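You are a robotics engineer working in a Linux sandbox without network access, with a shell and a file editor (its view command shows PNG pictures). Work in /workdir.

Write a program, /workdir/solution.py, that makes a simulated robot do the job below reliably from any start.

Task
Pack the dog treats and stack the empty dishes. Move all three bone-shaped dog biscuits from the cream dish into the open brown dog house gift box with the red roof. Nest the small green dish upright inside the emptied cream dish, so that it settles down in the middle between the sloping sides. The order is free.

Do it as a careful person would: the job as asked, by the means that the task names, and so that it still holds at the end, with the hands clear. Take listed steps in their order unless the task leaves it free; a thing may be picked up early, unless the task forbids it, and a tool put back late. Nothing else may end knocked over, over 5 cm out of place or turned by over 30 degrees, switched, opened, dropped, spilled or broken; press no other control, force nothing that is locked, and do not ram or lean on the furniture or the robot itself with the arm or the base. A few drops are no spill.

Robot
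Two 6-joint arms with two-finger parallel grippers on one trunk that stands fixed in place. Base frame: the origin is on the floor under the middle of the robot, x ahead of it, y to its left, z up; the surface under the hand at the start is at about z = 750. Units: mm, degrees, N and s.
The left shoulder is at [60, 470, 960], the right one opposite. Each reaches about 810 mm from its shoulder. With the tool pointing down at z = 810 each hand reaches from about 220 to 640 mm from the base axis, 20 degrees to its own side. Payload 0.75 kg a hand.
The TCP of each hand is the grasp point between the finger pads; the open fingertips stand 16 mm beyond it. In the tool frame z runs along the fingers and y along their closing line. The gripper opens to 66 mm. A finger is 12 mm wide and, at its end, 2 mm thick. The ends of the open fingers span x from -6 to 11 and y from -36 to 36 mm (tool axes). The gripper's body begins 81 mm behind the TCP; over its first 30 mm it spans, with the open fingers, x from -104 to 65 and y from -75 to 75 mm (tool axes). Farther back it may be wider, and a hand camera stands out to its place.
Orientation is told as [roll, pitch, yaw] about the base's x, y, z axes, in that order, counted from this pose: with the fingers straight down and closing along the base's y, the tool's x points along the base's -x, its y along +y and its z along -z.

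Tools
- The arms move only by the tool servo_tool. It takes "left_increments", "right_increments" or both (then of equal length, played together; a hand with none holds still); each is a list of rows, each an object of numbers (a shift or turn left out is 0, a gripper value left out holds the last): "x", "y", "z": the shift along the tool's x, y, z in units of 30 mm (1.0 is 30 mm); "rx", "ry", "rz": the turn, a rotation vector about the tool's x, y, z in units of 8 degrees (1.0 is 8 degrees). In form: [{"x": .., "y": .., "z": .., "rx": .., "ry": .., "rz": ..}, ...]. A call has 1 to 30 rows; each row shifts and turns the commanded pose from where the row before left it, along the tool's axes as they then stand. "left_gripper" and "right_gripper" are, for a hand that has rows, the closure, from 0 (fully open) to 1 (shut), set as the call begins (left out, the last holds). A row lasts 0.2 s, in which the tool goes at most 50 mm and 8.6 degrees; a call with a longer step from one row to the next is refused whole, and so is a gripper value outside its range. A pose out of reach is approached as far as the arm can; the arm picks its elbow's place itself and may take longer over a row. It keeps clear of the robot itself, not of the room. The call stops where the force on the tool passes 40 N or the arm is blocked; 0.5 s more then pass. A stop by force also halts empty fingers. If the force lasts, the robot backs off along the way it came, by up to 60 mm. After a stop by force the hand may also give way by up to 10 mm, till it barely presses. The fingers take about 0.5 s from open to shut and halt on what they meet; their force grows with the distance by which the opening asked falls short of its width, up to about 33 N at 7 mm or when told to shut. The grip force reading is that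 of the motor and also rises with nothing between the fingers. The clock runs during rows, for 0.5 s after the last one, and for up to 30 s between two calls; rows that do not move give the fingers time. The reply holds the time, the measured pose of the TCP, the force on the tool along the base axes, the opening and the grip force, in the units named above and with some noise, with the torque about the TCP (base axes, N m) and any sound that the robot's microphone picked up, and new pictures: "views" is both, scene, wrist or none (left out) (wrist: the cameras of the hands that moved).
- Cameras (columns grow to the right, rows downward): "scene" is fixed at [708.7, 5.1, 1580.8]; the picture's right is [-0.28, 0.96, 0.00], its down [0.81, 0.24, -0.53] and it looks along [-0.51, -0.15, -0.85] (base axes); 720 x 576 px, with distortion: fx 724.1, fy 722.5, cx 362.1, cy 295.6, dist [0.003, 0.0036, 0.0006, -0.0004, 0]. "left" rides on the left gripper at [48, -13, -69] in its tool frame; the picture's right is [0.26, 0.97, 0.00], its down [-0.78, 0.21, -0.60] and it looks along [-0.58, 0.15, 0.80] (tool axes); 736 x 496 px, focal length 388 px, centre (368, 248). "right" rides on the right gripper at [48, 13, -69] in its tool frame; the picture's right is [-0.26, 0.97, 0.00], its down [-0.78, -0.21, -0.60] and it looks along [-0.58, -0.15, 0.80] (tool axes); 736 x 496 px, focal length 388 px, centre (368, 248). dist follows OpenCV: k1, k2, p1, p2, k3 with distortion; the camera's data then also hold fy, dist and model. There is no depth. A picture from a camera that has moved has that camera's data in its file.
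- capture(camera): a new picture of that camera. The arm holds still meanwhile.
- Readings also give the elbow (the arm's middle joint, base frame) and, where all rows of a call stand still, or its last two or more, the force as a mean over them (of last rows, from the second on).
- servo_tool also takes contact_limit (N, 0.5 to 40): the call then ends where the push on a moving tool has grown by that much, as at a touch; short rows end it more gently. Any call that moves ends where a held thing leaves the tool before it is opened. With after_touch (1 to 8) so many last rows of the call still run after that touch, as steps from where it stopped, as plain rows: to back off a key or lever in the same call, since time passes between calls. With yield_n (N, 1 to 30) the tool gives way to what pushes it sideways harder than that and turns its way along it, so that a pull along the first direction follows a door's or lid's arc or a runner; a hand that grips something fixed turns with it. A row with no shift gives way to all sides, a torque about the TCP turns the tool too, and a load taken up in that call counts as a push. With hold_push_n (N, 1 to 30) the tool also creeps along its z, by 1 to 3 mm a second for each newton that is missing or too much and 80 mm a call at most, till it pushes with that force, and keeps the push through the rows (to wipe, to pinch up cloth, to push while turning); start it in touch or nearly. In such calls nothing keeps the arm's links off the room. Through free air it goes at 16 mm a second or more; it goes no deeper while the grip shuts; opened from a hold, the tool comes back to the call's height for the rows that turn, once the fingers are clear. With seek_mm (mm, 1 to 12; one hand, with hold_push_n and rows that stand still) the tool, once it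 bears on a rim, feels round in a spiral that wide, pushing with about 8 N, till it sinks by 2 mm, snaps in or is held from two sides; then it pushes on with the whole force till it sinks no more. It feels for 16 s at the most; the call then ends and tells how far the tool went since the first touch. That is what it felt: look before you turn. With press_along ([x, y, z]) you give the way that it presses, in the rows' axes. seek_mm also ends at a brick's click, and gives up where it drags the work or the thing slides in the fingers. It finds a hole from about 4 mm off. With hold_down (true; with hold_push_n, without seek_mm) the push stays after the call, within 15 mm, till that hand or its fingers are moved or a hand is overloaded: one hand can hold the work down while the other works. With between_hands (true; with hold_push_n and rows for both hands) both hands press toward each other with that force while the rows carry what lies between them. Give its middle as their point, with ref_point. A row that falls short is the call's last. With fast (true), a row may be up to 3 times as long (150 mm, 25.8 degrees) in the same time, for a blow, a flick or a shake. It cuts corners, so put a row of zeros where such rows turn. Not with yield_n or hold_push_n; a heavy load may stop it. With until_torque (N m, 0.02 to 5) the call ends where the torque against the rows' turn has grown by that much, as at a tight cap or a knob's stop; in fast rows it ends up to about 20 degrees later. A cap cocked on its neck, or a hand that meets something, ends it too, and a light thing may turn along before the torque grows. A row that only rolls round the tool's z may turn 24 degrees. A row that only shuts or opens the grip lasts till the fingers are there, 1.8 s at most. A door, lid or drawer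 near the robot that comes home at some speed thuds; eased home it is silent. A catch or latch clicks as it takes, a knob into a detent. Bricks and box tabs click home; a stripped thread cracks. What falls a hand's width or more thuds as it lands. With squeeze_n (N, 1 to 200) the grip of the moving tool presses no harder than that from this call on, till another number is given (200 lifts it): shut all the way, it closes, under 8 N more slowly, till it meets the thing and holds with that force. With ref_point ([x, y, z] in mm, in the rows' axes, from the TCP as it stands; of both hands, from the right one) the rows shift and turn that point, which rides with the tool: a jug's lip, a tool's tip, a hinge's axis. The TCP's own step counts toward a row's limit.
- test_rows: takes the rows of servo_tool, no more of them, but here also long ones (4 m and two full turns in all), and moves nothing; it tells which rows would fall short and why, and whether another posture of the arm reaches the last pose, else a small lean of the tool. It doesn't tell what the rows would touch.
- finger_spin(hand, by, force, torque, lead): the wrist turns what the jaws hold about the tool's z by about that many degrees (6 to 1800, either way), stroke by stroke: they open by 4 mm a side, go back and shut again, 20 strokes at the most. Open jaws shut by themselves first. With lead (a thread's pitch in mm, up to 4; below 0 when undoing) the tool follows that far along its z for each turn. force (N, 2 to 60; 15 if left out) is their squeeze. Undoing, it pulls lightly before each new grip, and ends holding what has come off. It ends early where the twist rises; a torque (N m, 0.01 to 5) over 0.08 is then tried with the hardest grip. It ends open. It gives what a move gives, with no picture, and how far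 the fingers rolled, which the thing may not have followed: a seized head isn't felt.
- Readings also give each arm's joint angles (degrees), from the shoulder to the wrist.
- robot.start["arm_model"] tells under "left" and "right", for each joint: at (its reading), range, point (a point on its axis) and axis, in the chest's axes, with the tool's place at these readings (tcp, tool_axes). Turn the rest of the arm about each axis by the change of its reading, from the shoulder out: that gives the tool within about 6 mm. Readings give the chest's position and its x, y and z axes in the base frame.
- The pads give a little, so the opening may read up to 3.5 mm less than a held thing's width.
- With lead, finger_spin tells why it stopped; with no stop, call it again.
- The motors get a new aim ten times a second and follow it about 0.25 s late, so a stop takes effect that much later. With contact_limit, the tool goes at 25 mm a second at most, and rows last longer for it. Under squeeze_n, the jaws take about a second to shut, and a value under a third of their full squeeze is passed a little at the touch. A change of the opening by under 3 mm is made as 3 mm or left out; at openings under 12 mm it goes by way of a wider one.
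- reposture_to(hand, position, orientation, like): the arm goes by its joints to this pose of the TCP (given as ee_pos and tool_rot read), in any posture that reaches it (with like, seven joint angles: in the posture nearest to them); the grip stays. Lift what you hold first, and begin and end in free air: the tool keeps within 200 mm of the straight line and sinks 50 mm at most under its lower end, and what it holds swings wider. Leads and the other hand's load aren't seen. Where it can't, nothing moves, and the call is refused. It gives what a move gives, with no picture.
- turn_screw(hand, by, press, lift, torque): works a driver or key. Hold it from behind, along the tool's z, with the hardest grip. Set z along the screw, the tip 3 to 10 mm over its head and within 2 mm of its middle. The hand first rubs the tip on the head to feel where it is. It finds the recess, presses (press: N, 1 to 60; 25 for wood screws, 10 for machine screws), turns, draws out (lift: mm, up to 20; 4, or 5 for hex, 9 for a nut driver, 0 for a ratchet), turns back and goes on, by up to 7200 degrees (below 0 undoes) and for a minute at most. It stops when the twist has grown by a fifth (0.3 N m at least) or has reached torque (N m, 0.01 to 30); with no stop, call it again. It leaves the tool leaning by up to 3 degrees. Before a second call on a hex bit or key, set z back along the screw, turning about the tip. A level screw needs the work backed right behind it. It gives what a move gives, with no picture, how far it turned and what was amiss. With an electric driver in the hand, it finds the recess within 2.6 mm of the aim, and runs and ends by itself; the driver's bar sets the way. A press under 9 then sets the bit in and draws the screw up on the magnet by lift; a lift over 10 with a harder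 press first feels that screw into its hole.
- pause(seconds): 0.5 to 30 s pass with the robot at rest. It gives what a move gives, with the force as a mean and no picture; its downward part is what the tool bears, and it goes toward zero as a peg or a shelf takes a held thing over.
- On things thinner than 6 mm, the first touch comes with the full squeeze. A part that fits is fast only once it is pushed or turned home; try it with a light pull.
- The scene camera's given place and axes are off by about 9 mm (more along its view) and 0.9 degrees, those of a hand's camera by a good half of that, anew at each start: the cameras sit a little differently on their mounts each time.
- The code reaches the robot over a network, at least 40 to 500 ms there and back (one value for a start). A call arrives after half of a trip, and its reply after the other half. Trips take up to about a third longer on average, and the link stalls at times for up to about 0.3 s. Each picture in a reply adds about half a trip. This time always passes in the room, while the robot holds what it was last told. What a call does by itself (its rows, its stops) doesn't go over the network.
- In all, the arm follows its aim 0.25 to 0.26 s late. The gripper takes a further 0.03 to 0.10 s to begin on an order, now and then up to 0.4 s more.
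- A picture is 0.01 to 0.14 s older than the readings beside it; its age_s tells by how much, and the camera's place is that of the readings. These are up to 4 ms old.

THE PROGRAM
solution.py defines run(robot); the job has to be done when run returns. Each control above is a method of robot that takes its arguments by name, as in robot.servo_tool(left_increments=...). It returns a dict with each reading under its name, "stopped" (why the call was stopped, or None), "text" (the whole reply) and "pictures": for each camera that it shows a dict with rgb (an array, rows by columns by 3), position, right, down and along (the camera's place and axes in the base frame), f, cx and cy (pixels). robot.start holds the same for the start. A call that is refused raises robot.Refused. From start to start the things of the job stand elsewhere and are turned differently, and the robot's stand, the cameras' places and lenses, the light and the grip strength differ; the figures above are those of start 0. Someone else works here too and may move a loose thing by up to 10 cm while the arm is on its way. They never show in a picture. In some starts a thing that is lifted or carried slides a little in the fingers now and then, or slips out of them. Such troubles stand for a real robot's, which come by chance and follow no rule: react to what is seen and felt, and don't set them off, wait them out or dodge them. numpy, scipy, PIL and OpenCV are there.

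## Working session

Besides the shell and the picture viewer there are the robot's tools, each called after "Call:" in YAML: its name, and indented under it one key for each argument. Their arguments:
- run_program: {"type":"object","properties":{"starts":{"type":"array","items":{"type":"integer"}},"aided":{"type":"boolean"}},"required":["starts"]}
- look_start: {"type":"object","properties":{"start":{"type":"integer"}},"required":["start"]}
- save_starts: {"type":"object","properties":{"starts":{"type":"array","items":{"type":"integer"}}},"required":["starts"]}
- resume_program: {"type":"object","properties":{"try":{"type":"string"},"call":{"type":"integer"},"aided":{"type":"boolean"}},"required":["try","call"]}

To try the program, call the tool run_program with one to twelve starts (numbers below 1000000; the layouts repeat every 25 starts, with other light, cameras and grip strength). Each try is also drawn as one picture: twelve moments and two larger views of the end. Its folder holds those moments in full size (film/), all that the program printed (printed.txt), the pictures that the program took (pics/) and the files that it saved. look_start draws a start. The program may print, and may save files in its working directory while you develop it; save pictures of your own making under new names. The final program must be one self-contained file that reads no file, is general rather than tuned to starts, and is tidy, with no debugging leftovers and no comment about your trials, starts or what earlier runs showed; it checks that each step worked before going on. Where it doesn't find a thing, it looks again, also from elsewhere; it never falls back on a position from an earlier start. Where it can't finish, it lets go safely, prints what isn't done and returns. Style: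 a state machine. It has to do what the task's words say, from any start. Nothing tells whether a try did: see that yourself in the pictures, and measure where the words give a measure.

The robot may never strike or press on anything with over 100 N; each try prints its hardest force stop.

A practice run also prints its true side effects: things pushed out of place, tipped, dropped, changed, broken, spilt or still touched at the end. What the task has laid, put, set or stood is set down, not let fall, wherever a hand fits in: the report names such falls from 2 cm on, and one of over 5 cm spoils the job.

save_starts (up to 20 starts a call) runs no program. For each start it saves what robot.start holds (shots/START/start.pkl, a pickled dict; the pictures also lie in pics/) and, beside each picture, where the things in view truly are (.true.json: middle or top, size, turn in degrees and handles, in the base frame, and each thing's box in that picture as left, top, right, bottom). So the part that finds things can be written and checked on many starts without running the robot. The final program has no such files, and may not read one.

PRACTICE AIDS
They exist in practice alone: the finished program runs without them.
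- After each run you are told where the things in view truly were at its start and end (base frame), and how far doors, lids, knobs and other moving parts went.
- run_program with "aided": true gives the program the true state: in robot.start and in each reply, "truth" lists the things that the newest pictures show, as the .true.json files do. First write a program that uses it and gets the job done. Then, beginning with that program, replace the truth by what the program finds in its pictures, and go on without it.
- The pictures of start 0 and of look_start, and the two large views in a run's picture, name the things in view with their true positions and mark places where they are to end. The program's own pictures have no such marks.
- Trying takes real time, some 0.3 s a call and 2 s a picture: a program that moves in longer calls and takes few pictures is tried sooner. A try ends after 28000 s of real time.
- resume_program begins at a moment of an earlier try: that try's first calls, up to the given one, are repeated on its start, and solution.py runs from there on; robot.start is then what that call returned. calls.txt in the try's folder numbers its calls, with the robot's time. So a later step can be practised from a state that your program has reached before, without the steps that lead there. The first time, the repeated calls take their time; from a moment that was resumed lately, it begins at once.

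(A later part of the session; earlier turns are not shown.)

Call:
run_program:
  starts: [713,714,715,716,717,718,719,720,721,722,723,724]

```text
start 713: the program ran to its end; ended at 182 s after 59 calls; force stops 0; side effects: none; picture: runs/030_start713/film.png
truly, at the start (base frame, mm): dog biscuit middle [378.0, 4.0, 761.0], turned -87.0 degrees; dog house gift box middle [570.0, 8.0, 794.0], turned -104.0 degrees; dog biscuit middle [400.0, 0.0, 761.0], turned -94.0 degrees; dog biscuit middle [422.0, -4.0, 761.0], turned -88.0 degrees; bead dish middle [401.0, -260.0, 765.0], turned 34.0 degrees; treat dish middle [400.0, 0.0, 766.0], turned -90.0 degrees; gift box roof middle [591.0, 3.0, 850.0], turned to 200.0 degrees (shut 0.0, open 200.0); stamping platform lid middle [595.0, 240.0, 764.0], turned to -0.3 degrees (shut 0.0, open 180.0); white card scrap middle [633.0, -190.0, 750.0], its own corners [[591.0, -135.0, 750.0], [591.0, -243.0, 750.0], [675.0, -244.0, 750.0], [675.0, -136.0, 750.0]], 100% lying open; small acrylic block middle [636.0, -320.0, 762.0], turned -85.0 degrees; stamping platform middle [599.0, 240.0, 759.0], turned -90.0 degrees; woof word stamp middle [615.0, 235.0, 760.0], turned 90.0 degrees; dog stamp middle [722.0, -302.0, 769.0], turned -90.0 degrees; large acrylic block middle [723.0, -303.0, 758.0], turned 90.0 degrees
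truly, at the end (base frame, mm): dog house gift box middle [570.0, 8.0, 794.0], turned -104.0 degrees; dog biscuit middle [549.0, 9.0, 773.0], turned -101.0 degrees; bead dish middle [399.0, -7.0, 772.0], turned 72.0 degrees; treat dish middle [398.0, -8.0, 766.0], turned -90.0 degrees; stamp scrubbing pad middle [570.0, -610.0, 757.0], turned -90.0 degrees; small acrylic block middle [636.0, -320.0, 762.0], turned -85.0 degrees
truly, parts that move: gift box roof turns from 0 (shut) to 200 (open) degrees: 200 at the start, 200 to 200 on the way, 200 at the end; stamping platform lid turns from 0 (shut) to 180 (open) degrees: -0.3 at the start, -0.3 to -0.3 on the way, -0.3 at the end
Done: the biscuits are in the box and the green dish is nested in the cream dish.

start 714: the program ran to its end; ended at 170 s after 56 calls; force stops 0; side effects: none; picture: runs/030_start714/film.png
truly, at the start (base frame, mm): dog biscuit middle [328.0, -46.0, 761.0], turned -87.0 degrees; dog house gift box middle [559.0, -33.0, 794.0], turned 20.0 degrees; dog biscuit middle [350.0, -50.0, 761.0], turned -94.0 degrees; dog biscuit middle [372.0, -54.0, 761.0], turned -88.0 degrees; bead dish middle [361.0, -231.0, 765.0], turned -24.0 degrees; treat dish middle [350.0, -50.0, 766.0], turned -90.0 degrees; gift box roof middle [551.0, -13.0, 850.0], turned to 200.0 degrees (shut 0.0, open 200.0); white card scrap middle [583.0, -239.0, 750.0], its own corners [[541.0, -185.0, 750.0], [541.0, -293.0, 750.0], [625.0, -294.0, 750.0], [625.0, -186.0, 750.0]], 100% lying open; stamping platform lid middle [545.0, 190.0, 764.0], turned to -0.3 degrees (shut 0.0, open 180.0); small acrylic block middle [586.0, -370.0, 762.0], turned -85.0 degrees; stamping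 platform middle [549.0, 190.0, 759.0], turned -90.0 degrees; woof word stamp middle [565.0, 185.0, 760.0], turned 90.0 degrees; dog stamp middle [672.0, -351.0, 769.0], turned -90.0 degrees; large acrylic block middle [673.0, -353.0, 758.0], turned 90.0 degrees; cream card middle [490.0, 380.0, 750.0], its own corners [[449.0, 430.0, 750.0], [457.0, 325.0, 750.0], [531.0, 330.0, 750.0], [523.0, 435.0, 750.0]], 100% lying open; black ink pad middle [680.0, -453.0, 760.0], turned -109.0 degrees
truly, at the end (base frame, mm): dog house gift box middle [559.0, -33.0, 794.0], turned 20.0 degrees; dog biscuit middle [563.0, -54.0, 755.0], turned -138.0 degrees; dog biscuit middle [561.0, -50.0, 764.0], turned -146.0 degrees; bead dish middle [351.0, -45.0, 772.0], turned -31.0 degrees; treat dish middle [350.0, -45.0, 766.0], turned -88.0 degrees; cream card middle [490.0, 380.0, 750.0], its own corners [[449.0, 430.0, 750.0], [457.0, 325.0, 750.0], [531.0, 330.0, 750.0], [523.0, 435.0, 750.0]], 100% lying open; kraft card middle [500.0, 510.0, 750.0], its own corners [[468.0, 566.0, 750.0], [459.0, 461.0, 750.0], [532.0, 454.0, 750.0], [541.0, 559.0, 750.0]], 100% lying open; small acrylic block middle [586.0, -370.0, 762.0], turned -85.0 degrees; stamp scrubbing pad middle [520.0, -660.0, 757.0], turned -90.0 degrees; blue card blank middle [650.0, 460.0, 750.0], its own corners [[572.0, 562.0, 750.0], [580.0, 352.0, 750.0], [728.0, 358.0, 750.0], [720.0, 568.0, 750.0]], 100% lying open; white card scrap middle [583.0, -239.0, 750.0], its own corners [[541.0, -185.0, 750.0], [541.0, -293.0, 750.0], [625.0, -294.0, 750.0], [625.0, -186.0, 750.0]], 100% lying open
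truly, parts that move: gift box roof turns from 0 (shut) to 200 (open) degrees: 200 at the start, 200 to 200 on the way, 200 at the end; stamping platform lid turns from 0 (shut) to 180 (open) degrees: -0.3 at the start, -0.3 to -0.3 on the way, -0.3 at the end
Done: the biscuits are in the box and the green dish is nested in the cream dish.

start 715: the program ran to its end; ended at 164 s after 61 calls; force stops 0; side effects: none; picture: runs/030_start715/film.png
truly, at the start (base frame, mm): dog biscuit middle [328.0, 54.0, 761.0], turned -87.0 degrees; dog house gift box middle [617.0, 138.0, 794.0], turned 97.0 degrees; dog biscuit middle [350.0, 50.0, 761.0], turned -94.0 degrees; dog biscuit middle [372.0, 46.0, 761.0], turned -88.0 degrees; bead dish middle [402.0, -112.0, 765.0], turned -15.0 degrees; treat dish middle [350.0, 50.0, 766.0], turned -90.0 degrees; gift box roof middle [595.0, 136.0, 850.0], turned to 200.0 degrees (shut 0.0, open 200.0); stamping platform lid middle [545.0, 290.0, 764.0], turned to -0.3 degrees (shut 0.0, open 180.0); stamping platform middle [549.0, 290.0, 759.0], turned -90.0 degrees; woof word stamp middle [565.0, 285.0, 760.0], turned 90.0 degrees; white card scrap middle [583.0, -140.0, 750.0], its own corners [[541.0, -85.0, 750.0], [541.0, -193.0, 750.0], [625.0, -194.0, 750.0], [625.0, -86.0, 750.0]], 100% lying open; small acrylic block middle [586.0, -270.0, 762.0], turned -85.0 degrees; cream card middle [490.0, 480.0, 750.0], its own corners [[450.0, 530.0, 750.0], [457.0, 425.0, 750.0], [531.0, 430.0, 750.0], [523.0, 535.0, 750.0]], 100% lying open; kraft card offcut middle [725.0, 210.0, 750.0], its own corners [[731.0, 250.0, 750.0], [688.0, 195.0, 750.0], [719.0, 170.0, 750.0], [762.0, 225.0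, 750.0]], 100% lying open; dog stamp middle [672.0, -252.0, 769.0], turned -90.0 degrees
truly, at the end (base frame, mm): dog biscuit middle [640.0, 137.0, 755.0], turned -65.0 degrees; dog house gift box middle [616.0, 139.0, 794.0], turned 98.0 degrees; dog biscuit middle [622.0, 135.0, 759.0], turned -67.0 degrees; dog biscuit middle [637.0, 154.0, 764.0], turned -95.0 degrees; bead dish middle [348.0, 63.0, 772.0], turned 2.0 degrees; treat dish middle [348.0, 63.0, 766.0], turned -91.0 degrees; stamp scrubbing pad middle [520.0, -560.0, 757.0], turned -90.0 degrees; stamping platform lid middle [545.0, 290.0, 764.0], turned to -0.3 degrees (shut 0.0, open 180.0); stamping platform middle [549.0, 290.0, 759.0], turned -90.0 degrees; small acrylic block middle [586.0, -270.0, 762.0], turned -85.0 degrees
truly, parts that move: gift box roof turns from 0 (shut) to 200 (open) degrees: 200 at the start, 200 to 200 on the way, 200 at the end; stamping platform lid turns from 0 (shut) to 180 (open) degrees: -0.3 at the start, -0.3 to -0.3 on the way, -0.3 at the end
Setback: the green dish is no longer where it was
Done: the biscuits are in the box and the green dish is nested in the cream dish.

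start 716: the program ran to its end; ended at 178 s after 60 calls; force stops 0; side effects: none; picture: runs/030_start716/film.png
truly, at the start (base frame, mm): dog biscuit middle [328.0, 4.0, 761.0], turned -87.0 degrees; dog house gift box middle [518.0, 70.0, 794.0], turned -133.0 degrees; dog biscuit middle [350.0, 0.0, 761.0], turned -94.0 degrees; dog biscuit middle [372.0, -4.0, 761.0], turned -88.0 degrees; bead dish middle [338.0, -177.0, 765.0], turned 122.0 degrees; treat dish middle [350.0, 0.0, 766.0], turned -90.0 degrees; gift box roof middle [533.0, 55.0, 850.0], turned to 200.0 degrees (shut 0.0, open 200.0); stamping platform lid middle [545.0, 240.0, 764.0], turned to -0.3 degrees (shut 0.0, open 180.0); stamping platform middle [549.0, 240.0, 759.0], turned -90.0 degrees; woof word stamp middle [565.0, 235.0, 760.0], turned 90.0 degrees; white card scrap middle [583.0, -190.0, 750.0], its own corners [[541.0, -135.0, 750.0], [541.0, -243.0, 750.0], [625.0, -244.0, 750.0], [625.0, -136.0, 750.0]], 100% lying open; small acrylic block middle [586.0, -320.0, 762.0], turned -85.0 degrees; cream card middle [490.0, 430.0, 750.0], its own corners [[450.0, 480.0, 750.0], [457.0, 375.0, 750.0], [531.0, 380.0, 750.0], [523.0, 485.0, 750.0]], 100% lying open
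truly, at the end (base frame, mm): dog house gift box middle [518.0, 70.0, 794.0], turned -133.0 degrees; bead dish middle [351.0, -2.0, 772.0], turned 111.0 degrees; treat dish middle [350.0, 0.0, 766.0], turned -89.0 degrees; cream card middle [490.0, 430.0, 750.0], its own corners [[450.0, 480.0, 750.0], [457.0, 375.0, 750.0], [531.0, 380.0, 750.0], [523.0, 485.0, 750.0]], 100% lying open; kraft card middle [500.0, 560.0, 750.0], its own corners [[468.0, 615.0, 750.0], [459.0, 511.0, 750.0], [532.0, 504.0, 750.0], [542.0, 609.0, 750.0]], 100% lying open; stamp scrubbing pad middle [520.0, -610.0, 757.0], turned -90.0 degrees; stamping platform lid middle [545.0, 240.0, 764.0], turned to -0.3 degrees (shut 0.0, open 180.0); stamping platform middle [549.0, 240.0, 759.0], turned -90.0 degrees; woof word stamp middle [565.0, 235.0, 760.0], turned 90.0 degrees; blue card blank middle [650.0, 510.0, 750.0], its own corners [[573.0, 612.0, 750.0], [580.0, 402.0, 750.0], [728.0, 407.0, 750.0], [720.0, 617.0, 750.0]], 100% lying open
truly, parts that move: gift box roof turns from 0 (shut) to 200 (open) degrees: 200 at the start, 200 to 200 on the way, 200 at the end; stamping platform lid turns from 0 (shut) to 180 (open) degrees: -0.3 at the start, -0.3 to -0.3 on the way, -0.3 at the end
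Done: the biscuits are in the box and the green dish is nested in the cream dish.

start 717: the program ran to its end; ended at 221 s after 68 calls; force stops 0; side effects: none; picture: runs/030_start717/film.png
truly, at the start (base frame, mm): dog biscuit middle [328.0, 4.0, 761.0], turned -87.0 degrees; dog house gift box middle [505.0, 36.0, 794.0], turned 37.0 degrees; dog biscuit middle [350.0, 0.0, 761.0], turned -94.0 degrees; dog biscuit middle [372.0, -4.0, 761.0], turned -88.0 degrees; bead dish middle [406.0, -233.0, 765.0], turned 47.0 degrees; treat dish middle [350.0, 0.0, 766.0], turned -90.0 degrees; gift box roof middle [492.0, 53.0, 850.0], turned to 200.0 degrees (shut 0.0, open 200.0); white card scrap middle [583.0, -190.0, 750.0], its own corners [[541.0, -135.0, 750.0], [541.0, -243.0, 750.0], [625.0, -244.0, 750.0], [625.0, -136.0, 750.0]], 100% lying open; small acrylic block middle [586.0, -320.0, 762.0], turned -85.0 degrees; dog stamp middle [672.0, -302.0, 769.0], turned -90.0 degrees; large acrylic block middle [673.0, -303.0, 758.0], turned 90.0 degrees
truly, at the end (base frame, mm): dog biscuit middle [511.0, 7.0, 764.0], turned -143.0 degrees; dog house gift box middle [505.0, 36.0, 794.0], turned 37.0 degrees; dog biscuit middle [518.0, 20.0, 755.0], turned -142.0 degrees; dog biscuit middle [522.0, 42.0, 759.0], turned 21.0 degrees; bead dish middle [348.0, 4.0, 772.0], turned 86.0 degrees; treat dish middle [350.0, 7.0, 766.0], turned -91.0 degrees; cream card middle [490.0, 430.0, 750.0], its own corners [[450.0, 480.0, 750.0], [457.0, 375.0, 750.0], [531.0, 380.0, 750.0], [523.0, 485.0, 750.0]], 100% lying open; stamp scrubbing pad middle [520.0, -610.0, 757.0], turned -90.0 degrees; stamping platform lid middle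 [545.0, 240.0, 764.0], turned to -0.3 degrees (shut 0.0, open 180.0); stamping platform middle [549.0, 240.0, 759.0], turned -90.0 degrees; woof word stamp middle [565.0, 235.0, 760.0], turned 90.0 degrees
truly, parts that move: gift box roof turns from 0 (shut) to 200 (open) degrees: 200 at the start, 200 to 200 on the way, 200 at the end; stamping platform lid turns from 0 (shut) to 180 (open) degrees: -0.3 at the start, -0.3 to -0.3 on the way, -0.3 at the end
Setback: the green dish is no longer where it was
Done: the biscuits are in the box and the green dish is nested in the cream dish.

start 718: the program ran to its end; ended at 205 s after 65 calls; force stops 0; side effects: none; picture: runs/030_start718/film.png
truly, at the start (base frame, mm): dog biscuit middle [328.0, 54.0, 761.0], turned -87.0 degrees; dog house gift box middle [496.0, 3.0, 794.0], turned 37.0 degrees; dog biscuit middle [350.0, 50.0, 761.0], turned -94.0 degrees; dog biscuit middle [372.0, 46.0, 761.0], turned -88.0 degrees; bead dish middle [407.0, -129.0, 765.0], turned 104.0 degrees; treat dish middle [350.0, 50.0, 766.0], turned -90.0 degrees; gift box roof middle [483.0, 20.0, 850.0], turned to 200.0 degrees (shut 0.0, open 200.0); stamping platform lid middle [545.0, 290.0, 764.0], turned to -0.3 degrees (shut 0.0, open 180.0); stamping platform middle [549.0, 290.0, 759.0], turned -90.0 degrees; woof word stamp middle [565.0, 285.0, 760.0], turned 90.0 degrees
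truly, at the end (base frame, mm): dog biscuit middle [520.0, -5.0, 755.0], turned 38.0 degrees; dog house gift box middle [496.0, 3.0, 794.0], turned 37.0 degrees; dog biscuit middle [518.0, -2.0, 764.0], turned 49.0 degrees; dog biscuit middle [518.0, -7.0, 773.0], turned 39.0 degrees; bead dish middle [346.0, 50.0, 772.0], turned 162.0 degrees; treat dish middle [350.0, 51.0, 766.0], turned -89.0 degrees; cream card middle [490.0, 480.0, 750.0], its own corners [[450.0, 530.0, 750.0], [457.0, 425.0, 750.0], [531.0, 430.0, 750.0], [523.0, 535.0, 750.0]], 100% lying open; stamp scrubbing pad middle [520.0, -560.0, 757.0], turned -90.0 degrees; kraft card middle [500.0, 610.0, 750.0], its own corners [[468.0, 665.0, 750.0], [459.0, 561.0, 750.0], [532.0, 554.0, 750.0], [542.0, 659.0, 750.0]], 100% lying open; stamping platform lid middle [545.0, 290.0, 764.0], turned to -0.3 degrees (shut 0.0, open 180.0); stamping platform middle [549.0, 290.0, 759.0], turned -90.0 degrees; woof word stamp middle [565.0, 285.0, 760.0], turned 90.0 degrees; small acrylic block middle [586.0, -270.0, 762.0], turned -85.0 degrees
truly, parts that move: gift box roof turns from 0 (shut) to 200 (open) degrees: 200 at the start, 200 to 200 on the way, 200 at the end; stamping platform lid turns from 0 (shut) to 180 (open) degrees: -0.3 at the start, -0.3 to -0.3 on the way, -0.3 at the end
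Setback: the green dish is no longer where it was
Done: the biscuits are in the box and the green dish is nested in the cream dish.

start 719: the program ran to its end; ended at 199 s after 61 calls; force stops 0; side effects: none; picture: runs/030_start719/film.png
truly, at the start (base frame, mm): dog biscuit middle [328.0, 4.0, 761.0], turned -87.0 degrees; dog house gift box middle [489.0, 11.0, 794.0], turned -165.0 degrees; dog biscuit middle [350.0, 0.0, 761.0], turned -94.0 degrees; dog biscuit middle [372.0, -4.0, 761.0], turned -88.0 degrees; bead dish middle [310.0, -150.0, 765.0], turned -67.0 degrees; treat dish middle [350.0, 0.0, 766.0], turned -90.0 degrees; gift box roof middle [494.0, -10.0, 850.0], turned to 200.0 degrees (shut 0.0, open 200.0); white card scrap middle [583.0, -189.0, 750.0], its own corners [[541.0, -135.0, 750.0], [541.0, -243.0, 750.0], [625.0, -244.0, 750.0], [625.0, -136.0, 750.0]], 100% lying open; stamping platform lid middle [545.0, 240.0, 764.0], turned to -0.3 degrees (shut 0.0, open 180.0); small acrylic block middle [586.0, -320.0, 762.0], turned -85.0 degrees; stamping platform middle [549.0, 240.0, 759.0], turned -90.0 degrees; woof word stamp middle [565.0, 235.0, 760.0], turned 90.0 degrees
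truly, at the end (base frame, mm): dog house gift box middle [489.0, 11.0, 794.0], turned -165.0 degrees; bead dish middle [350.0, -8.0, 772.0], turned -47.0 degrees; treat dish middle [350.0, -6.0, 766.0], turned -90.0 degrees; cream card middle [490.0, 430.0, 750.0], its own corners [[449.0, 480.0, 750.0], [457.0, 375.0, 750.0], [531.0, 380.0, 750.0], [523.0, 485.0, 750.0]], 100% lying open; kraft card middle [500.0, 560.0, 750.0], its own corners [[468.0, 616.0, 750.0], [459.0, 511.0, 750.0], [532.0, 504.0, 750.0], [541.0, 609.0, 750.0]], 100% lying open; stamp scrubbing pad middle [520.0, -610.0, 757.0], turned -90.0 degrees; small acrylic block middle [586.0, -320.0, 762.0], turned -85.0 degrees; stamping platform lid middle [545.0, 240.0, 764.0], turned to -0.3 degrees (shut 0.0, open 180.0); stamping platform middle [549.0, 240.0, 759.0], turned -90.0 degrees; woof word stamp middle [565.0, 235.0, 760.0], turned 90.0 degrees; blue card blank middle [650.0, 510.0, 750.0], its own corners [[572.0, 612.0, 750.0], [580.0, 402.0, 750.0], [728.0, 408.0, 750.0], [720.0, 618.0, 750.0]], 100% lying open
truly, parts that move: gift box roof turns from 0 (shut) to 200 (open) degrees: 200 at the start, 200 to 200 on the way, 200 at the end; stamping platform lid turns from 0 (shut) to 180 (open) degrees: -0.3 at the start, -0.3 to -0.3 on the way, -0.3 at the end
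Done: the biscuits are in the box and the green dish is nested in the cream dish.

start 720: the program ran to its end; ended at 188 s after 64 calls; force stops 0; side effects: none; picture: runs/030_start720/film.png
truly, at the start (base frame, mm): dog biscuit middle [328.0, 4.0, 761.0], turned -87.0 degrees; dog house gift box middle [504.0, -68.0, 794.0], turned -6.0 degrees; dog biscuit middle [350.0, 0.0, 761.0], turned -94.0 degrees; dog biscuit middle [372.0, -4.0, 761.0], turned -88.0 degrees; bead dish middle [359.0, -269.0, 765.0], turned 116.0 degrees; treat dish middle [350.0, 0.0, 766.0], turned -90.0 degrees; gift box roof middle [506.0, -46.0, 850.0], turned to 200.0 degrees (shut 0.0, open 200.0); stamping platform lid middle [545.0, 240.0, 764.0], turned to -0.3 degrees (shut 0.0, open 180.0); stamping platform middle [549.0, 240.0, 759.0], turned -90.0 degrees; woof word stamp middle [565.0, 235.0, 760.0], turned 90.0 degrees; small acrylic block middle [586.0, -320.0, 762.0], turned -85.0 degrees; white card scrap middle [583.0, -190.0, 750.0], its own corners [[541.0, -135.0, 750.0], [541.0, -243.0, 750.0], [625.0, -244.0, 750.0], [625.0, -136.0, 750.0]], 100% lying open; dog stamp middle [672.0, -302.0, 769.0], turned -90.0 degrees; large acrylic block middle [673.0, -303.0, 758.0], turned 90.0 degrees
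truly, at the end (base frame, mm): dog biscuit middle [502.0, -89.0, 773.0], turned 173.0 degrees; dog house gift box middle [504.0, -68.0, 794.0], turned -6.0 degrees; dog biscuit middle [503.0, -87.0, 764.0], turned 179.0 degrees; dog biscuit middle [504.0, -84.0, 755.0], turned 168.0 degrees; bead dish middle [346.0, 19.0, 772.0], turned 158.0 degrees; treat dish middle [346.0, 18.0, 766.0], turned -87.0 degrees; cream card middle [490.0, 430.0, 750.0], its own corners [[450.0, 480.0, 750.0], [457.0, 375.0, 750.0], [531.0, 380.0, 750.0], [523.0, 485.0, 750.0]], 100% lying open; kraft card middle [500.0, 560.0, 750.0], its own corners [[468.0, 615.0, 750.0], [459.0, 511.0, 750.0], [532.0, 504.0, 750.0], [542.0, 609.0, 750.0]], 100% lying open; stamp scrubbing pad middle [520.0, -610.0, 757.0], turned -90.0 degrees; small acrylic block middle [586.0, -320.0, 762.0], turned -85.0 degrees; stamping platform lid middle [545.0, 240.0, 764.0], turned to -0.3 degrees (shut 0.0, open 180.0); stamping platform middle [549.0, 240.0, 759.0], turned -90.0 degrees; woof word stamp middle [565.0, 235.0, 760.0], turned 90.0 degrees
truly, parts that move: gift box roof turns from 0 (shut) to 200 (open) degrees: 200 at the start, 200 to 200 on the way, 200 at the end; stamping platform lid turns from 0 (shut) to 180 (open) degrees: -0.3 at the start, -0.3 to -0.3 on the way, -0.3 at the end
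Done: the biscuits are in the box and the green dish is nested in the cream dish.

start 721: the program ran to its end; ended at 167 s after 61 calls; force stops 0; side effects: none; picture: runs/030_start721/film.png
truly, at the start (base frame, mm): dog biscuit middle [278.0, 54.0, 761.0], turned -87.0 degrees; dog house gift box middle [507.0, 86.0, 794.0], turned -36.0 degrees; dog biscuit middle [300.0, 50.0, 761.0], turned -94.0 degrees; dog biscuit middle [322.0, 46.0, 761.0], turned -88.0 degrees; bead dish middle [285.0, -95.0, 765.0], turned -108.0 degrees; treat dish middle [300.0, 50.0, 766.0], turned -90.0 degrees; gift box roof middle [520.0, 103.0, 850.0], turned to 200.0 degrees (shut 0.0, open 200.0); stamping platform lid middle [495.0, 290.0, 764.0], turned to -0.3 degrees (shut 0.0, open 180.0); white card scrap middle [533.0, -139.0, 750.0], its own corners [[491.0, -85.0, 750.0], [491.0, -193.0, 750.0], [575.0, -194.0, 750.0], [575.0, -86.0, 750.0]], 100% lying open; stamping platform middle [499.0, 290.0, 759.0], turned -90.0 degrees; woof word stamp middle [515.0, 285.0, 760.0], turned 90.0 degrees; small acrylic block middle [536.0, -270.0, 762.0], turned -85.0 degrees; cream card middle [440.0, 480.0, 750.0], its own corners [[399.0, 530.0, 750.0], [407.0, 425.0, 750.0], [481.0, 430.0, 750.0], [473.0, 535.0, 750.0]], 100% lying open; dog stamp middle [622.0, -251.0, 769.0], turned -90.0 degrees; large acrylic block middle [623.0, -253.0, 758.0], turned 90.0 degrees; kraft card offcut middle [675.0, 210.0, 750.0], its own corners [[681.0, 250.0, 750.0], [638.0, 195.0, 750.0], [669.0, 170.0, 750.0], [712.0, 225.0, 750.0]], 100% lying open
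truly, at the end (base frame, mm): dog house gift box middle [507.0, 86.0, 794.0], turned -36.0 degrees; dog biscuit middle [500.0, 68.0, 764.0], turned -39.0 degrees; dog biscuit middle [504.0, 67.0, 773.0], turned 146.0 degrees; bead dish middle [302.0, 39.0, 772.0], turned -108.0 degrees; treat dish middle [301.0, 37.0, 766.0], turned -89.0 degrees; cream card middle [440.0, 480.0, 750.0], its own corners [[399.0, 530.0, 750.0], [407.0, 425.0, 750.0], [481.0, 430.0, 750.0], [473.0, 535.0, 750.0]], 100% lying open; stamp scrubbing pad middle [470.0, -560.0, 757.0], turned -90.0 degrees; kraft card middle [450.0, 610.0, 750.0], its own corners [[418.0, 666.0, 750.0], [409.0, 561.0, 750.0], [482.0, 554.0, 750.0], [491.0, 659.0, 750.0]], 100% lying open; stamping platform lid middle [495.0, 290.0, 764.0], turned to -0.3 degrees (shut 0.0, open 180.0); stamping platform middle [499.0, 290.0, 759.0], turned -90.0 degrees; woof word stamp middle [515.0, 285.0, 760.0], turned 90.0 degrees; small acrylic block middle [536.0, -270.0, 762.0], turned -85.0 degrees; stamp case lid middle [619.0, -565.0, 766.0], turned to -0.0 degrees (shut 0.0, open 178.0); blue card blank middle [600.0, 560.0, 750.0], its own corners [[522.0, 662.0, 750.0], [530.0, 452.0, 750.0], [678.0, 458.0, 750.0], [670.0, 668.0, 750.0]], 100% lying open; black ink pad middle [630.0, -353.0, 760.0], turned -109.0 degrees; stamp case middle [617.0, -565.0, 754.0], turned -90.0 degrees
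truly, parts that move: gift box roof turns from 0 (shut) to 200 (open) degrees: 200 at the start, 200 to 200 on the way, 200 at the end; stamping platform lid turns from 0 (shut) to 180 (open) degrees: -0.3 at the start, -0.3 to -0.3 on the way, -0.3 at the end; stamp case lid turns from 0 (shut) to 178 (open) degrees: -0 at the start, -0 to -0 on the way, -0 at the end
Done: the biscuits are in the box and the green dish is nested in the cream dish.

start 722: the program ran to its end; ended at 170 s after 59 calls; force stops 0; side effects: none; picture: runs/030_start722/film.png
truly, at the start (base frame, mm): dog biscuit middle [328.0, 54.0, 761.0], turned -87.0 degrees; dog house gift box middle [580.0, 118.0, 794.0], turned 23.0 degrees; dog biscuit middle [350.0, 50.0, 761.0], turned -94.0 degrees; dog biscuit middle [372.0, 46.0, 761.0], turned -88.0 degrees; bead dish middle [329.0, -162.0, 765.0], turned 95.0 degrees; treat dish middle [350.0, 50.0, 766.0], turned -90.0 degrees; white card scrap middle [583.0, -140.0, 750.0], its own corners [[541.0, -85.0, 750.0], [541.0, -193.0, 750.0], [625.0, -194.0, 750.0], [625.0, -86.0, 750.0]], 100% lying open; gift box roof middle [571.0, 138.0, 850.0], turned to 200.0 degrees (shut 0.0, open 200.0); small acrylic block middle [586.0, -270.0, 762.0], turned -85.0 degrees; dog stamp middle [672.0, -252.0, 769.0], turned -90.0 degrees
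truly, at the end (base frame, mm): dog house gift box middle [580.0, 118.0, 794.0], turned 23.0 degrees; bead dish middle [348.0, 35.0, 772.0], turned -179.0 degrees; treat dish middle [349.0, 35.0, 766.0], turned -92.0 degrees; stamp scrubbing pad middle [520.0, -560.0, 757.0], turned -90.0 degrees; stamping platform lid middle [545.0, 290.0, 764.0], turned to -0.3 degrees (shut 0.0, open 180.0); stamping platform middle [549.0, 290.0, 759.0], turned -90.0 degrees; woof word stamp middle [565.0, 285.0, 760.0], turned 90.0 degrees; small acrylic block middle [586.0, -270.0, 762.0], turned -85.0 degrees; gift box roof middle [571.0, 138.0, 850.0], turned to 200.0 degrees (shut 0.0, open 200.0)
truly, parts that move: gift box roof turns from 0 (shut) to 200 (open) degrees: 200 at the start, 200 to 200 on the way, 200 at the end; stamping platform lid turns from 0 (shut) to 180 (open) degrees: -0.3 at the start, -0.3 to -0.3 on the way, -0.3 at the end
Done: the biscuits are in the box and the green dish is nested in the cream dish.

start 723: the program ran to its end; ended at 218 s after 65 calls; force stops 0; side effects: none; picture: runs/030_start723/film.png
truly, at the start (base frame, mm): dog biscuit middle [328.0, 4.0, 761.0], turned -87.0 degrees; dog house gift box middle [498.0, 99.0, 794.0], turned 155.0 degrees; dog biscuit middle [350.0, 0.0, 761.0], turned -94.0 degrees; dog biscuit middle [372.0, -4.0, 761.0], turned -88.0 degrees; bead dish middle [383.0, -257.0, 765.0], turned -171.0 degrees; treat dish middle [350.0, 0.0, 766.0], turned -90.0 degrees; gift box roof middle [489.0, 79.0, 850.0], turned to 200.0 degrees (shut 0.0, open 200.0); white card scrap middle [583.0, -189.0, 750.0], its own corners [[541.0, -135.0, 750.0], [541.0, -243.0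, 750.0], [625.0, -244.0, 750.0], [625.0, -136.0, 750.0]], 100% lying open; stamping platform lid middle [545.0, 240.0, 764.0], turned to -0.3 degrees (shut 0.0, open 180.0); small acrylic block middle [586.0, -320.0, 762.0], turned -85.0 degrees; stamping platform middle [549.0, 240.0, 759.0], turned -90.0 degrees; woof word stamp middle [565.0, 235.0, 760.0], turned 90.0 degrees; dog stamp middle [672.0, -301.0, 769.0], turned -90.0 degrees; large acrylic block middle [673.0, -303.0, 758.0], turned 90.0 degrees; cream card middle [490.0, 430.0, 750.0], its own corners [[449.0, 480.0, 750.0], [457.0, 375.0, 750.0], [531.0, 380.0, 750.0], [523.0, 485.0, 750.0]], 100% lying open
truly, at the end (base frame, mm): dog biscuit middle [510.0, 114.0, 764.0], turned -25.0 degrees; dog house gift box middle [498.0, 99.0, 794.0], turned 155.0 degrees; dog biscuit middle [506.0, 116.0, 773.0], turned -28.0 degrees; bead dish middle [345.0, 7.0, 772.0], turned -138.0 degrees; treat dish middle [346.0, 7.0, 766.0], turned -87.0 degrees; cream card middle [490.0, 430.0, 750.0], its own corners [[449.0, 480.0, 750.0], [457.0, 375.0, 750.0], [531.0, 380.0, 750.0], [523.0, 485.0, 750.0]], 100% lying open; kraft card middle [500.0, 560.0, 750.0], its own corners [[468.0, 616.0, 750.0], [459.0, 511.0, 750.0], [532.0, 504.0, 750.0], [541.0, 609.0, 750.0]], 100% lying open; stamp scrubbing pad middle [520.0, -610.0, 757.0], turned -90.0 degrees; small acrylic block middle [586.0, -320.0, 762.0], turned -85.0 degrees; stamping platform lid middle [545.0, 240.0, 764.0], turned to -0.3 degrees (shut 0.0, open 180.0); stamping platform middle [549.0, 240.0, 759.0], turned -90.0 degrees; woof word stamp middle [565.0, 235.0, 760.0], turned 90.0 degrees; blue card blank middle [650.0, 510.0, 750.0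], its own corners [[572.0, 612.0, 750.0], [580.0, 402.0, 750.0], [728.0, 408.0, 750.0], [720.0, 618.0, 750.0]], 100% lying open
truly, parts that move: gift box roof turns from 0 (shut) to 200 (open) degrees: 200 at the start, 200 to 200 on the way, 200 at the end; stamping platform lid turns from 0 (shut) to 180 (open) degrees: -0.3 at the start, -0.3 to -0.3 on the way, -0.3 at the end
Setback: the biscuit is no longer where it was
Done: the biscuits are in the box and the green dish is nested in the cream dish.

start 724: the program ran to its end; ended at 162 s after 57 calls; force stops 0; side effects: none; picture: runs/030_start724/film.png
truly, at the start (base frame, mm): dog biscuit middle [278.0, -46.0, 761.0], turned -87.0 degrees; dog house gift box middle [544.0, -48.0, 794.0], turned 50.0 degrees; dog biscuit middle [300.0, -50.0, 761.0], turned -94.0 degrees; dog biscuit middle [322.0, -54.0, 761.0], turned -88.0 degrees; bead dish middle [353.0, -310.0, 765.0], turned 88.0 degrees; treat dish middle [300.0, -50.0, 766.0], turned -90.0 degrees; gift box roof middle [528.0, -34.0, 850.0], turned to 200.0 degrees (shut 0.0, open 200.0); stamping platform lid middle [495.0, 190.0, 764.0], turned to -0.3 degrees (shut 0.0, open 180.0); stamping platform middle [499.0, 190.0, 759.0], turned -90.0 degrees; woof word stamp middle [515.0, 185.0, 760.0], turned 90.0 degrees
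truly, at the end (base frame, mm): dog house gift box middle [544.0, -48.0, 794.0], turned 50.0 degrees; dog biscuit middle [555.0, -64.0, 755.0], turned -127.0 degrees; dog biscuit middle [557.0, -58.0, 773.0], turned -127.0 degrees; bead dish middle [297.0, -36.0, 772.0], turned 82.0 degrees; treat dish middle [300.0, -38.0, 766.0], turned -91.0 degrees; kraft card middle [450.0, 510.0, 750.0], its own corners [[418.0, 566.0, 750.0], [409.0, 461.0, 750.0], [482.0, 454.0, 750.0], [491.0, 559.0, 750.0]], 100% lying open; cream card middle [440.0, 380.0, 750.0], its own corners [[399.0, 430.0, 750.0], [407.0, 325.0, 750.0], [481.0, 330.0, 750.0], [473.0, 435.0, 750.0]], 100% lying open; small acrylic block middle [536.0, -370.0, 762.0], turned -85.0 degrees; stamp scrubbing pad middle [470.0, -660.0, 757.0], turned -90.0 degrees; blue card blank middle [600.0, 460.0, 750.0], its own corners [[522.0, 562.0, 750.0], [530.0, 352.0, 750.0], [678.0, 358.0, 750.0], [670.0, 568.0, 750.0]], 100% lying open; white card scrap middle [533.0, -239.0, 750.0], its own corners [[491.0, -185.0, 750.0], [491.0, -293.0, 750.0], [575.0, -294.0, 750.0], [575.0, -186.0, 750.0]], 100% lying open; stamping platform lid middle [495.0, 190.0, 764.0], turned to -0.3 degrees (shut 0.0, open 180.0); stamping platform middle [499.0, 190.0, 759.0], turned -90.0 degrees; woof word stamp middle [515.0, 185.0, 760.0], turned 90.0 degrees
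truly, parts that move: gift box roof turns from 0 (shut) to 200 (open) degrees: 200 at the start, 200 to 200 on the way, 200 at the end; stamping platform lid turns from 0 (shut) to 180 (open) degrees: -0.3 at the start, -0.3 to -0.3 on the way, -0.3 at the end
Done: the biscuits are in the box and the green dish is nested in the cream dish.
```

```bash
cd /workdir && cmp solution.py dev/final_v4.py && echo same && ls && ls runs 2>/dev/null | tail -30; cat dev/t_final.py; cat dev/t_wrist.py
```

```text
same
build.sh
dev
pics
runs
shots
solution.py
src
start0
tab.py
027_start611
027_start612
027_start613
027_start614
027_start615
027_start616
027_start617
027_start618
027_start619
027_start620
027_start621
027_start622
028_start618
028_start622
029_start451
029_start453
029_start618
029_start622
030_start713
030_start714
030_start715
030_start716
030_start717
030_start718
030_start719
030_start720
030_start721
030_start722
030_start723
030_start724
"""python3 -m dev.t_final PREFIX : crops of the last scene picture of each try (box and dishes)"""
from dev.lib import *
import os
ims=[];labs=[]
for run in sorted(glob.glob(f'runs/{sys.argv[1]}*')):
    f=sorted(glob.glob(f'{run}/pics/*_scene.png'))[-1]
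    im=cv2.imread(f)
    p=load(f); v=View(p,camera_pose(p),colour_cast(p))
    out=[]
    for sh in (BOX,CREAM):
        s=find(v,sh,WORK_MIDDLE,WORK_RADIUS,(15,15,12,.5,.5,15))
        c=v.project(place(s[0].pose)+(45 if sh is BOX else 20)*UP).astype(int) if s else np.array([360,288])
        r=62
        pad=cv2.copyMakeBorder(im,r,r,r,r,cv2.BORDER_CONSTANT)
        crop=pad[c[1]:c[1]+2*r,c[0]:c[0]+2*r]
        crop=(255*(crop/255.)**(0.6 if sh is BOX else 1)).astype(np.uint8)
        out.append(cv2.resize(crop,(240,240),interpolation=cv2.INTER_CUBIC))
    ims.append(np.hstack(out));labs.append(run[-3:])
mont(ims,3,1.0,labels=labs)
"""python3 -m dev.t_wrist RUN... : wrist pictures in which red fills much of the view (over the box)"""
from dev.lib import *
import os
ims=[];labs=[]
for r in sys.argv[3:]:
    run=glob.glob(f'runs/{r}*')[0]
    for f in sorted(glob.glob(f'{run}/pics/*_left.png')+glob.glob(f'{run}/pics/*_right.png')):
        im=cv2.imread(f).astype(float)
        kraft=(im[...,2]>1.2*im[...,1])&(im[...,2]>25)
        if kraft.mean()>0.10:
            ims.append((255*(im/255)**0.55).astype(np.uint8));labs.append(run[-3:]+' '+os.path.basename(f)[:5])
mont(ims,int(sys.argv[1]),float(sys.argv[2]),labels=labs)
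print(len(ims))
```

```bash
cd /workdir && python3 -m dev.t_final 030_ && cp /tmp/a.png /tmp/final030.png && python3 -m dev.t_wrist 4 0.5 030_start716 030_start719 030_start722 && cp /tmp/a.png /tmp/wrist030.png
```

```text
31
```

View /tmp/final030.png

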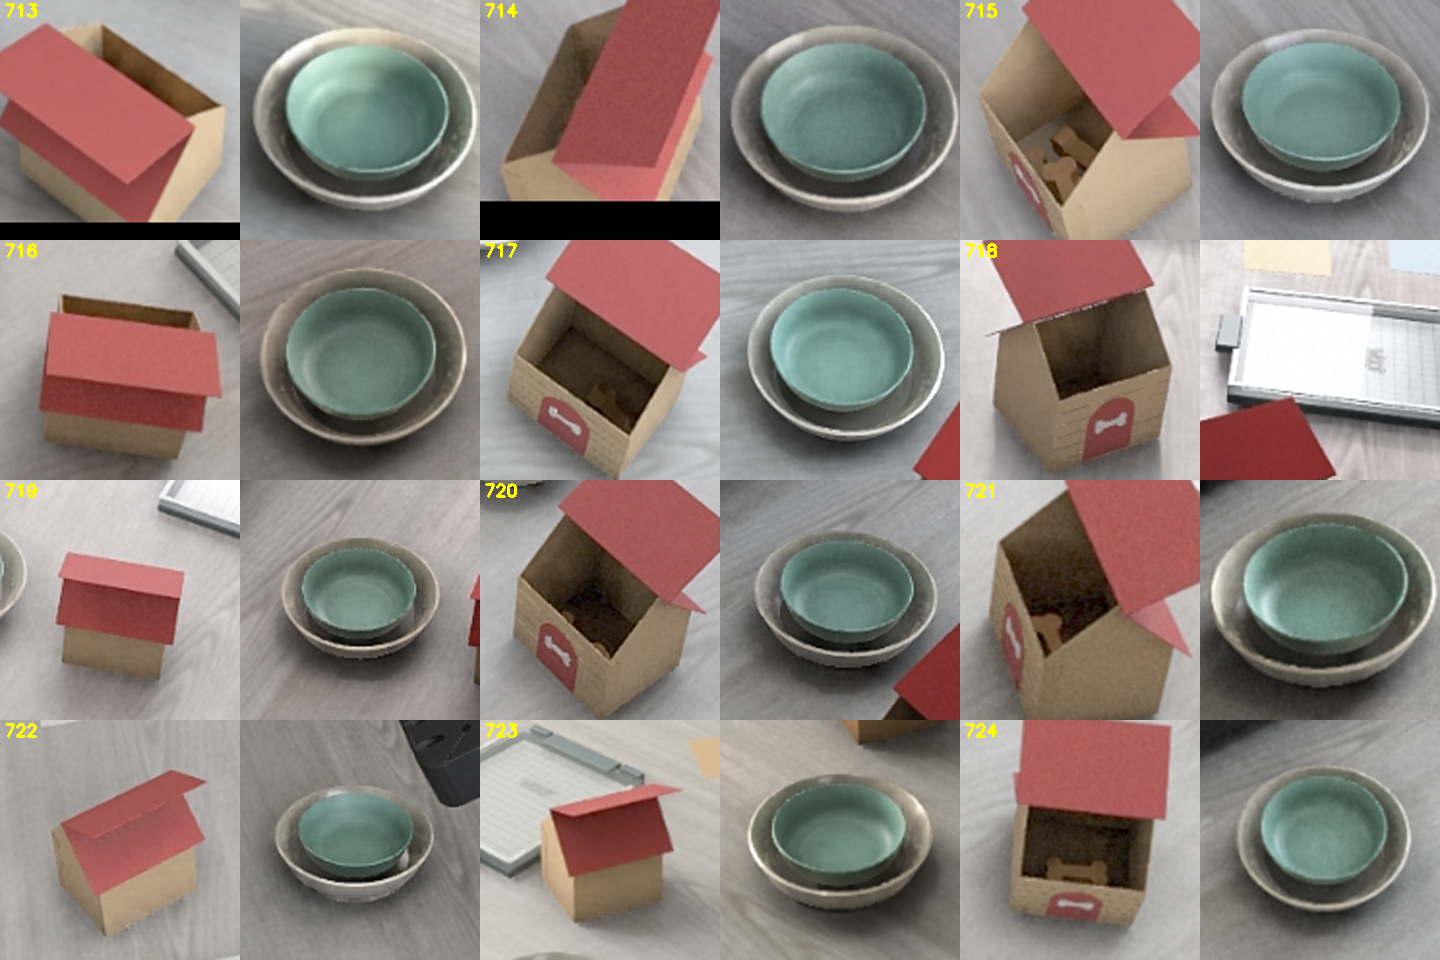

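View /tmp/wrist030.png

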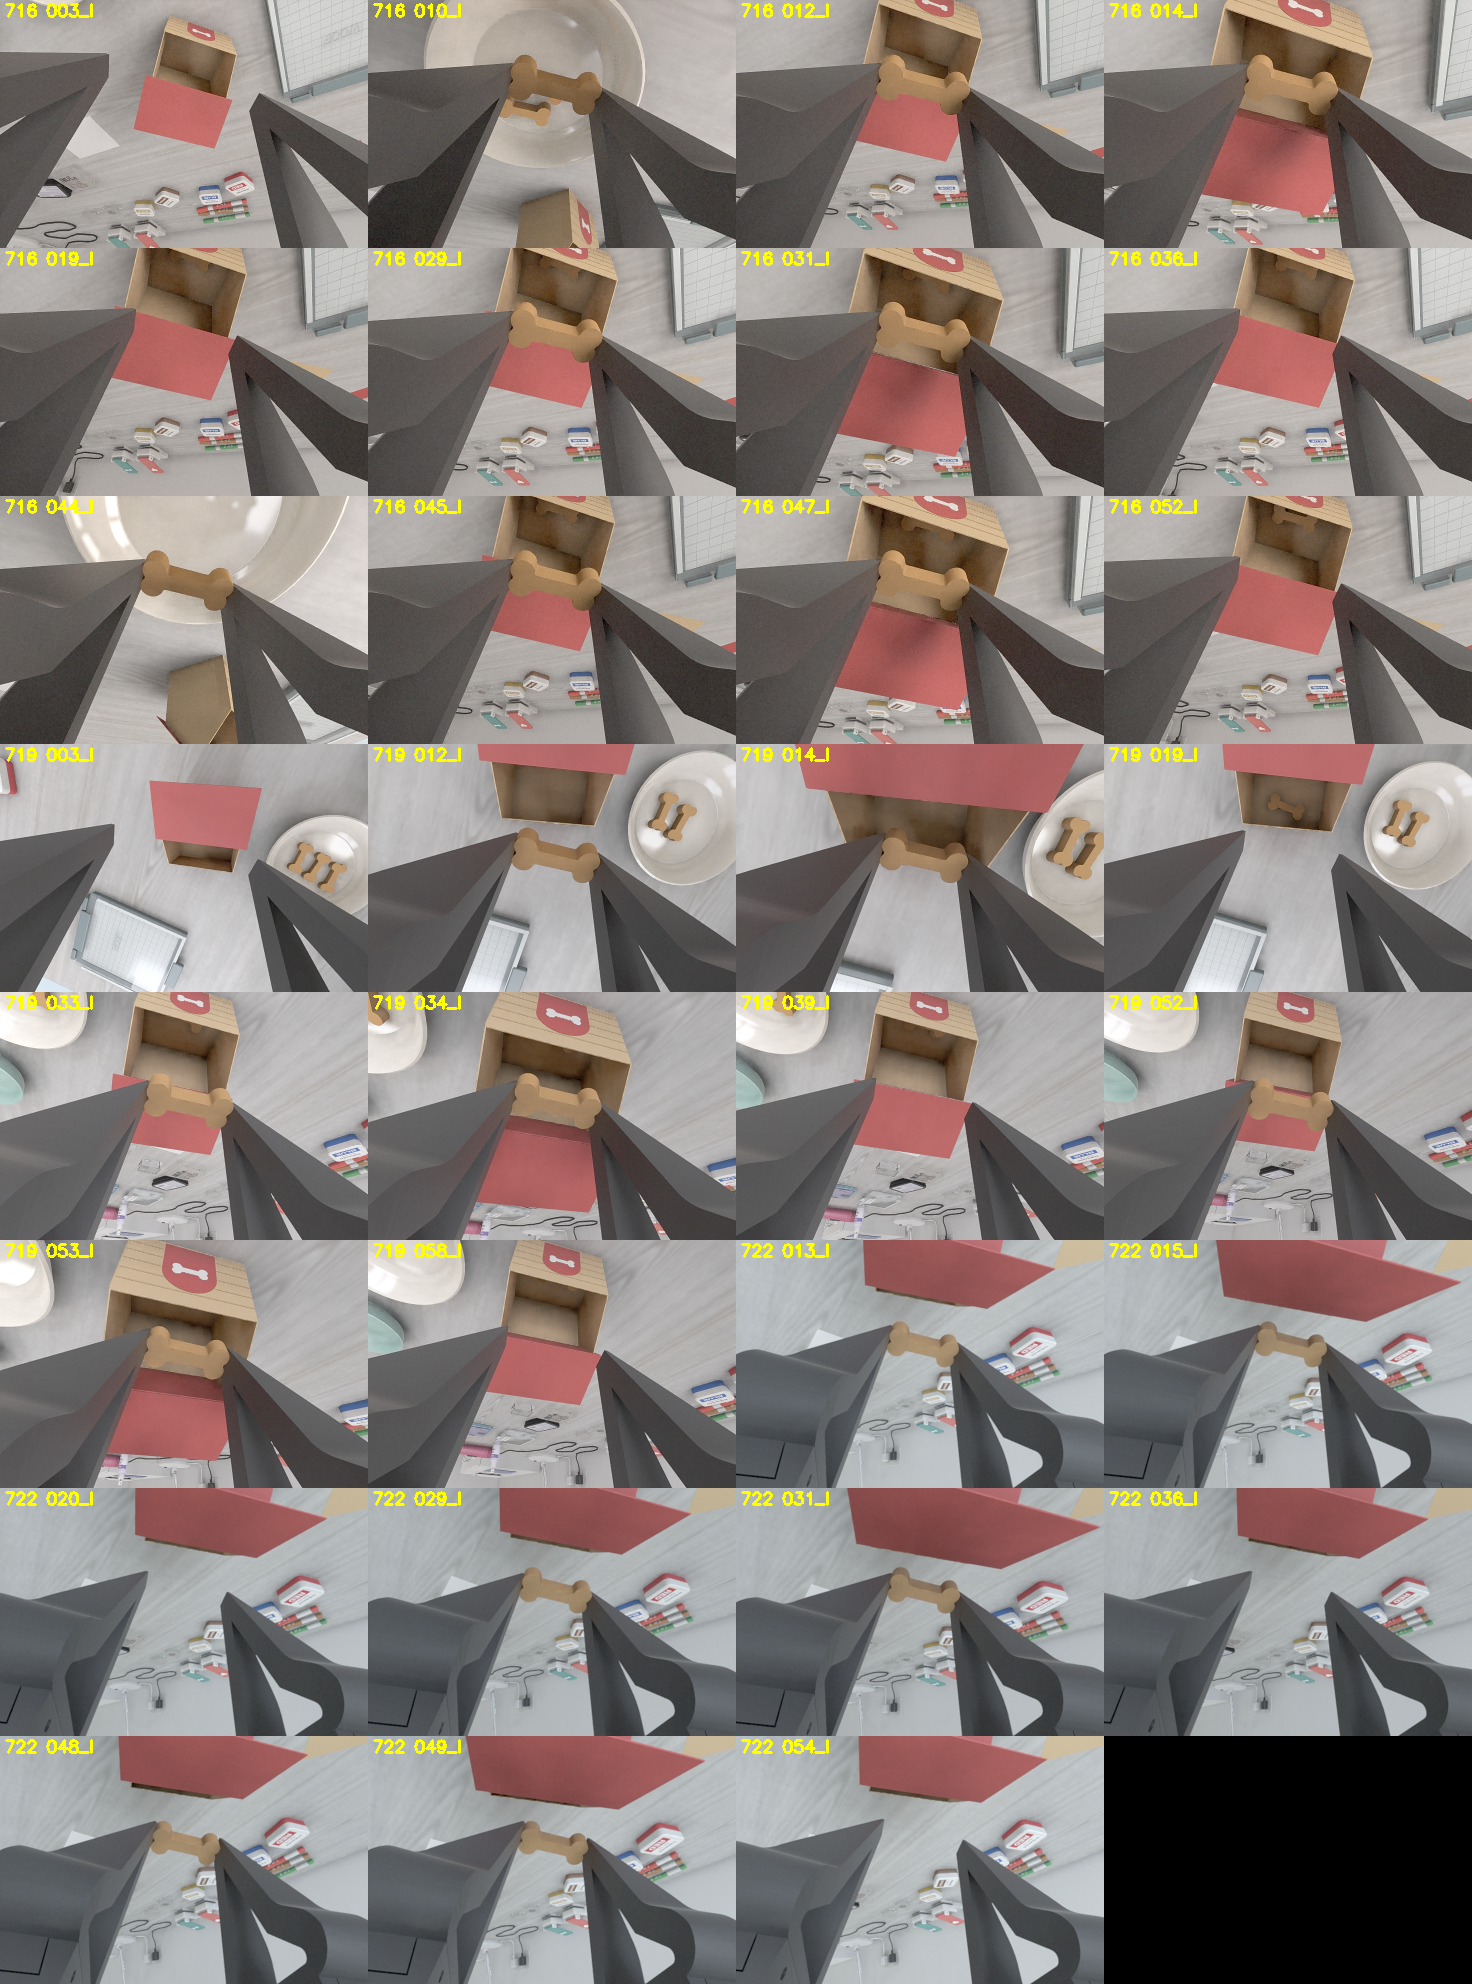

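```bash
cd /workdir && ls runs/030_start718 runs/030_start718/film runs/030_start722/film; cat runs/030_start718/printed.txt; echo ---; cat runs/030_start722/printed.txt; python3 - <<'E'
import cv2,glob,numpy as np
ims=[]
for r in ('718','722'):
    f=sorted(glob.glob(f'runs/030_start{r}/pics/*_scene.png'))[-1]
    ims.append(cv2.imread(f))
cv2.imwrite('/tmp/b.png',np.hstack(ims))
E
```

```text
runs/030_start718:
calls.txt
film
film.png
pics
printed.txt
solution.py

runs/030_start718/film:
00_0s.png
01_13s.png
02_34s.png
03_51s.png
04_73s.png
05_95s.png
06_122s.png
07_142s.png
08_156s.png
09_176s.png
10_188s.png
11_205s.png

runs/030_start722/film:
00_0s.png
01_12s.png
02_23s.png
03_41s.png
04_53s.png
05_75s.png
06_90s.png
07_111s.png
08_120s.png
09_140s.png
10_152s.png
11_170s.png
Setback: the green dish is no longer where it was
Done: the biscuits are in the box and the green dish is nested in the cream dish.
---
Done: the biscuits are in the box and the green dish is nested in the cream dish.
```

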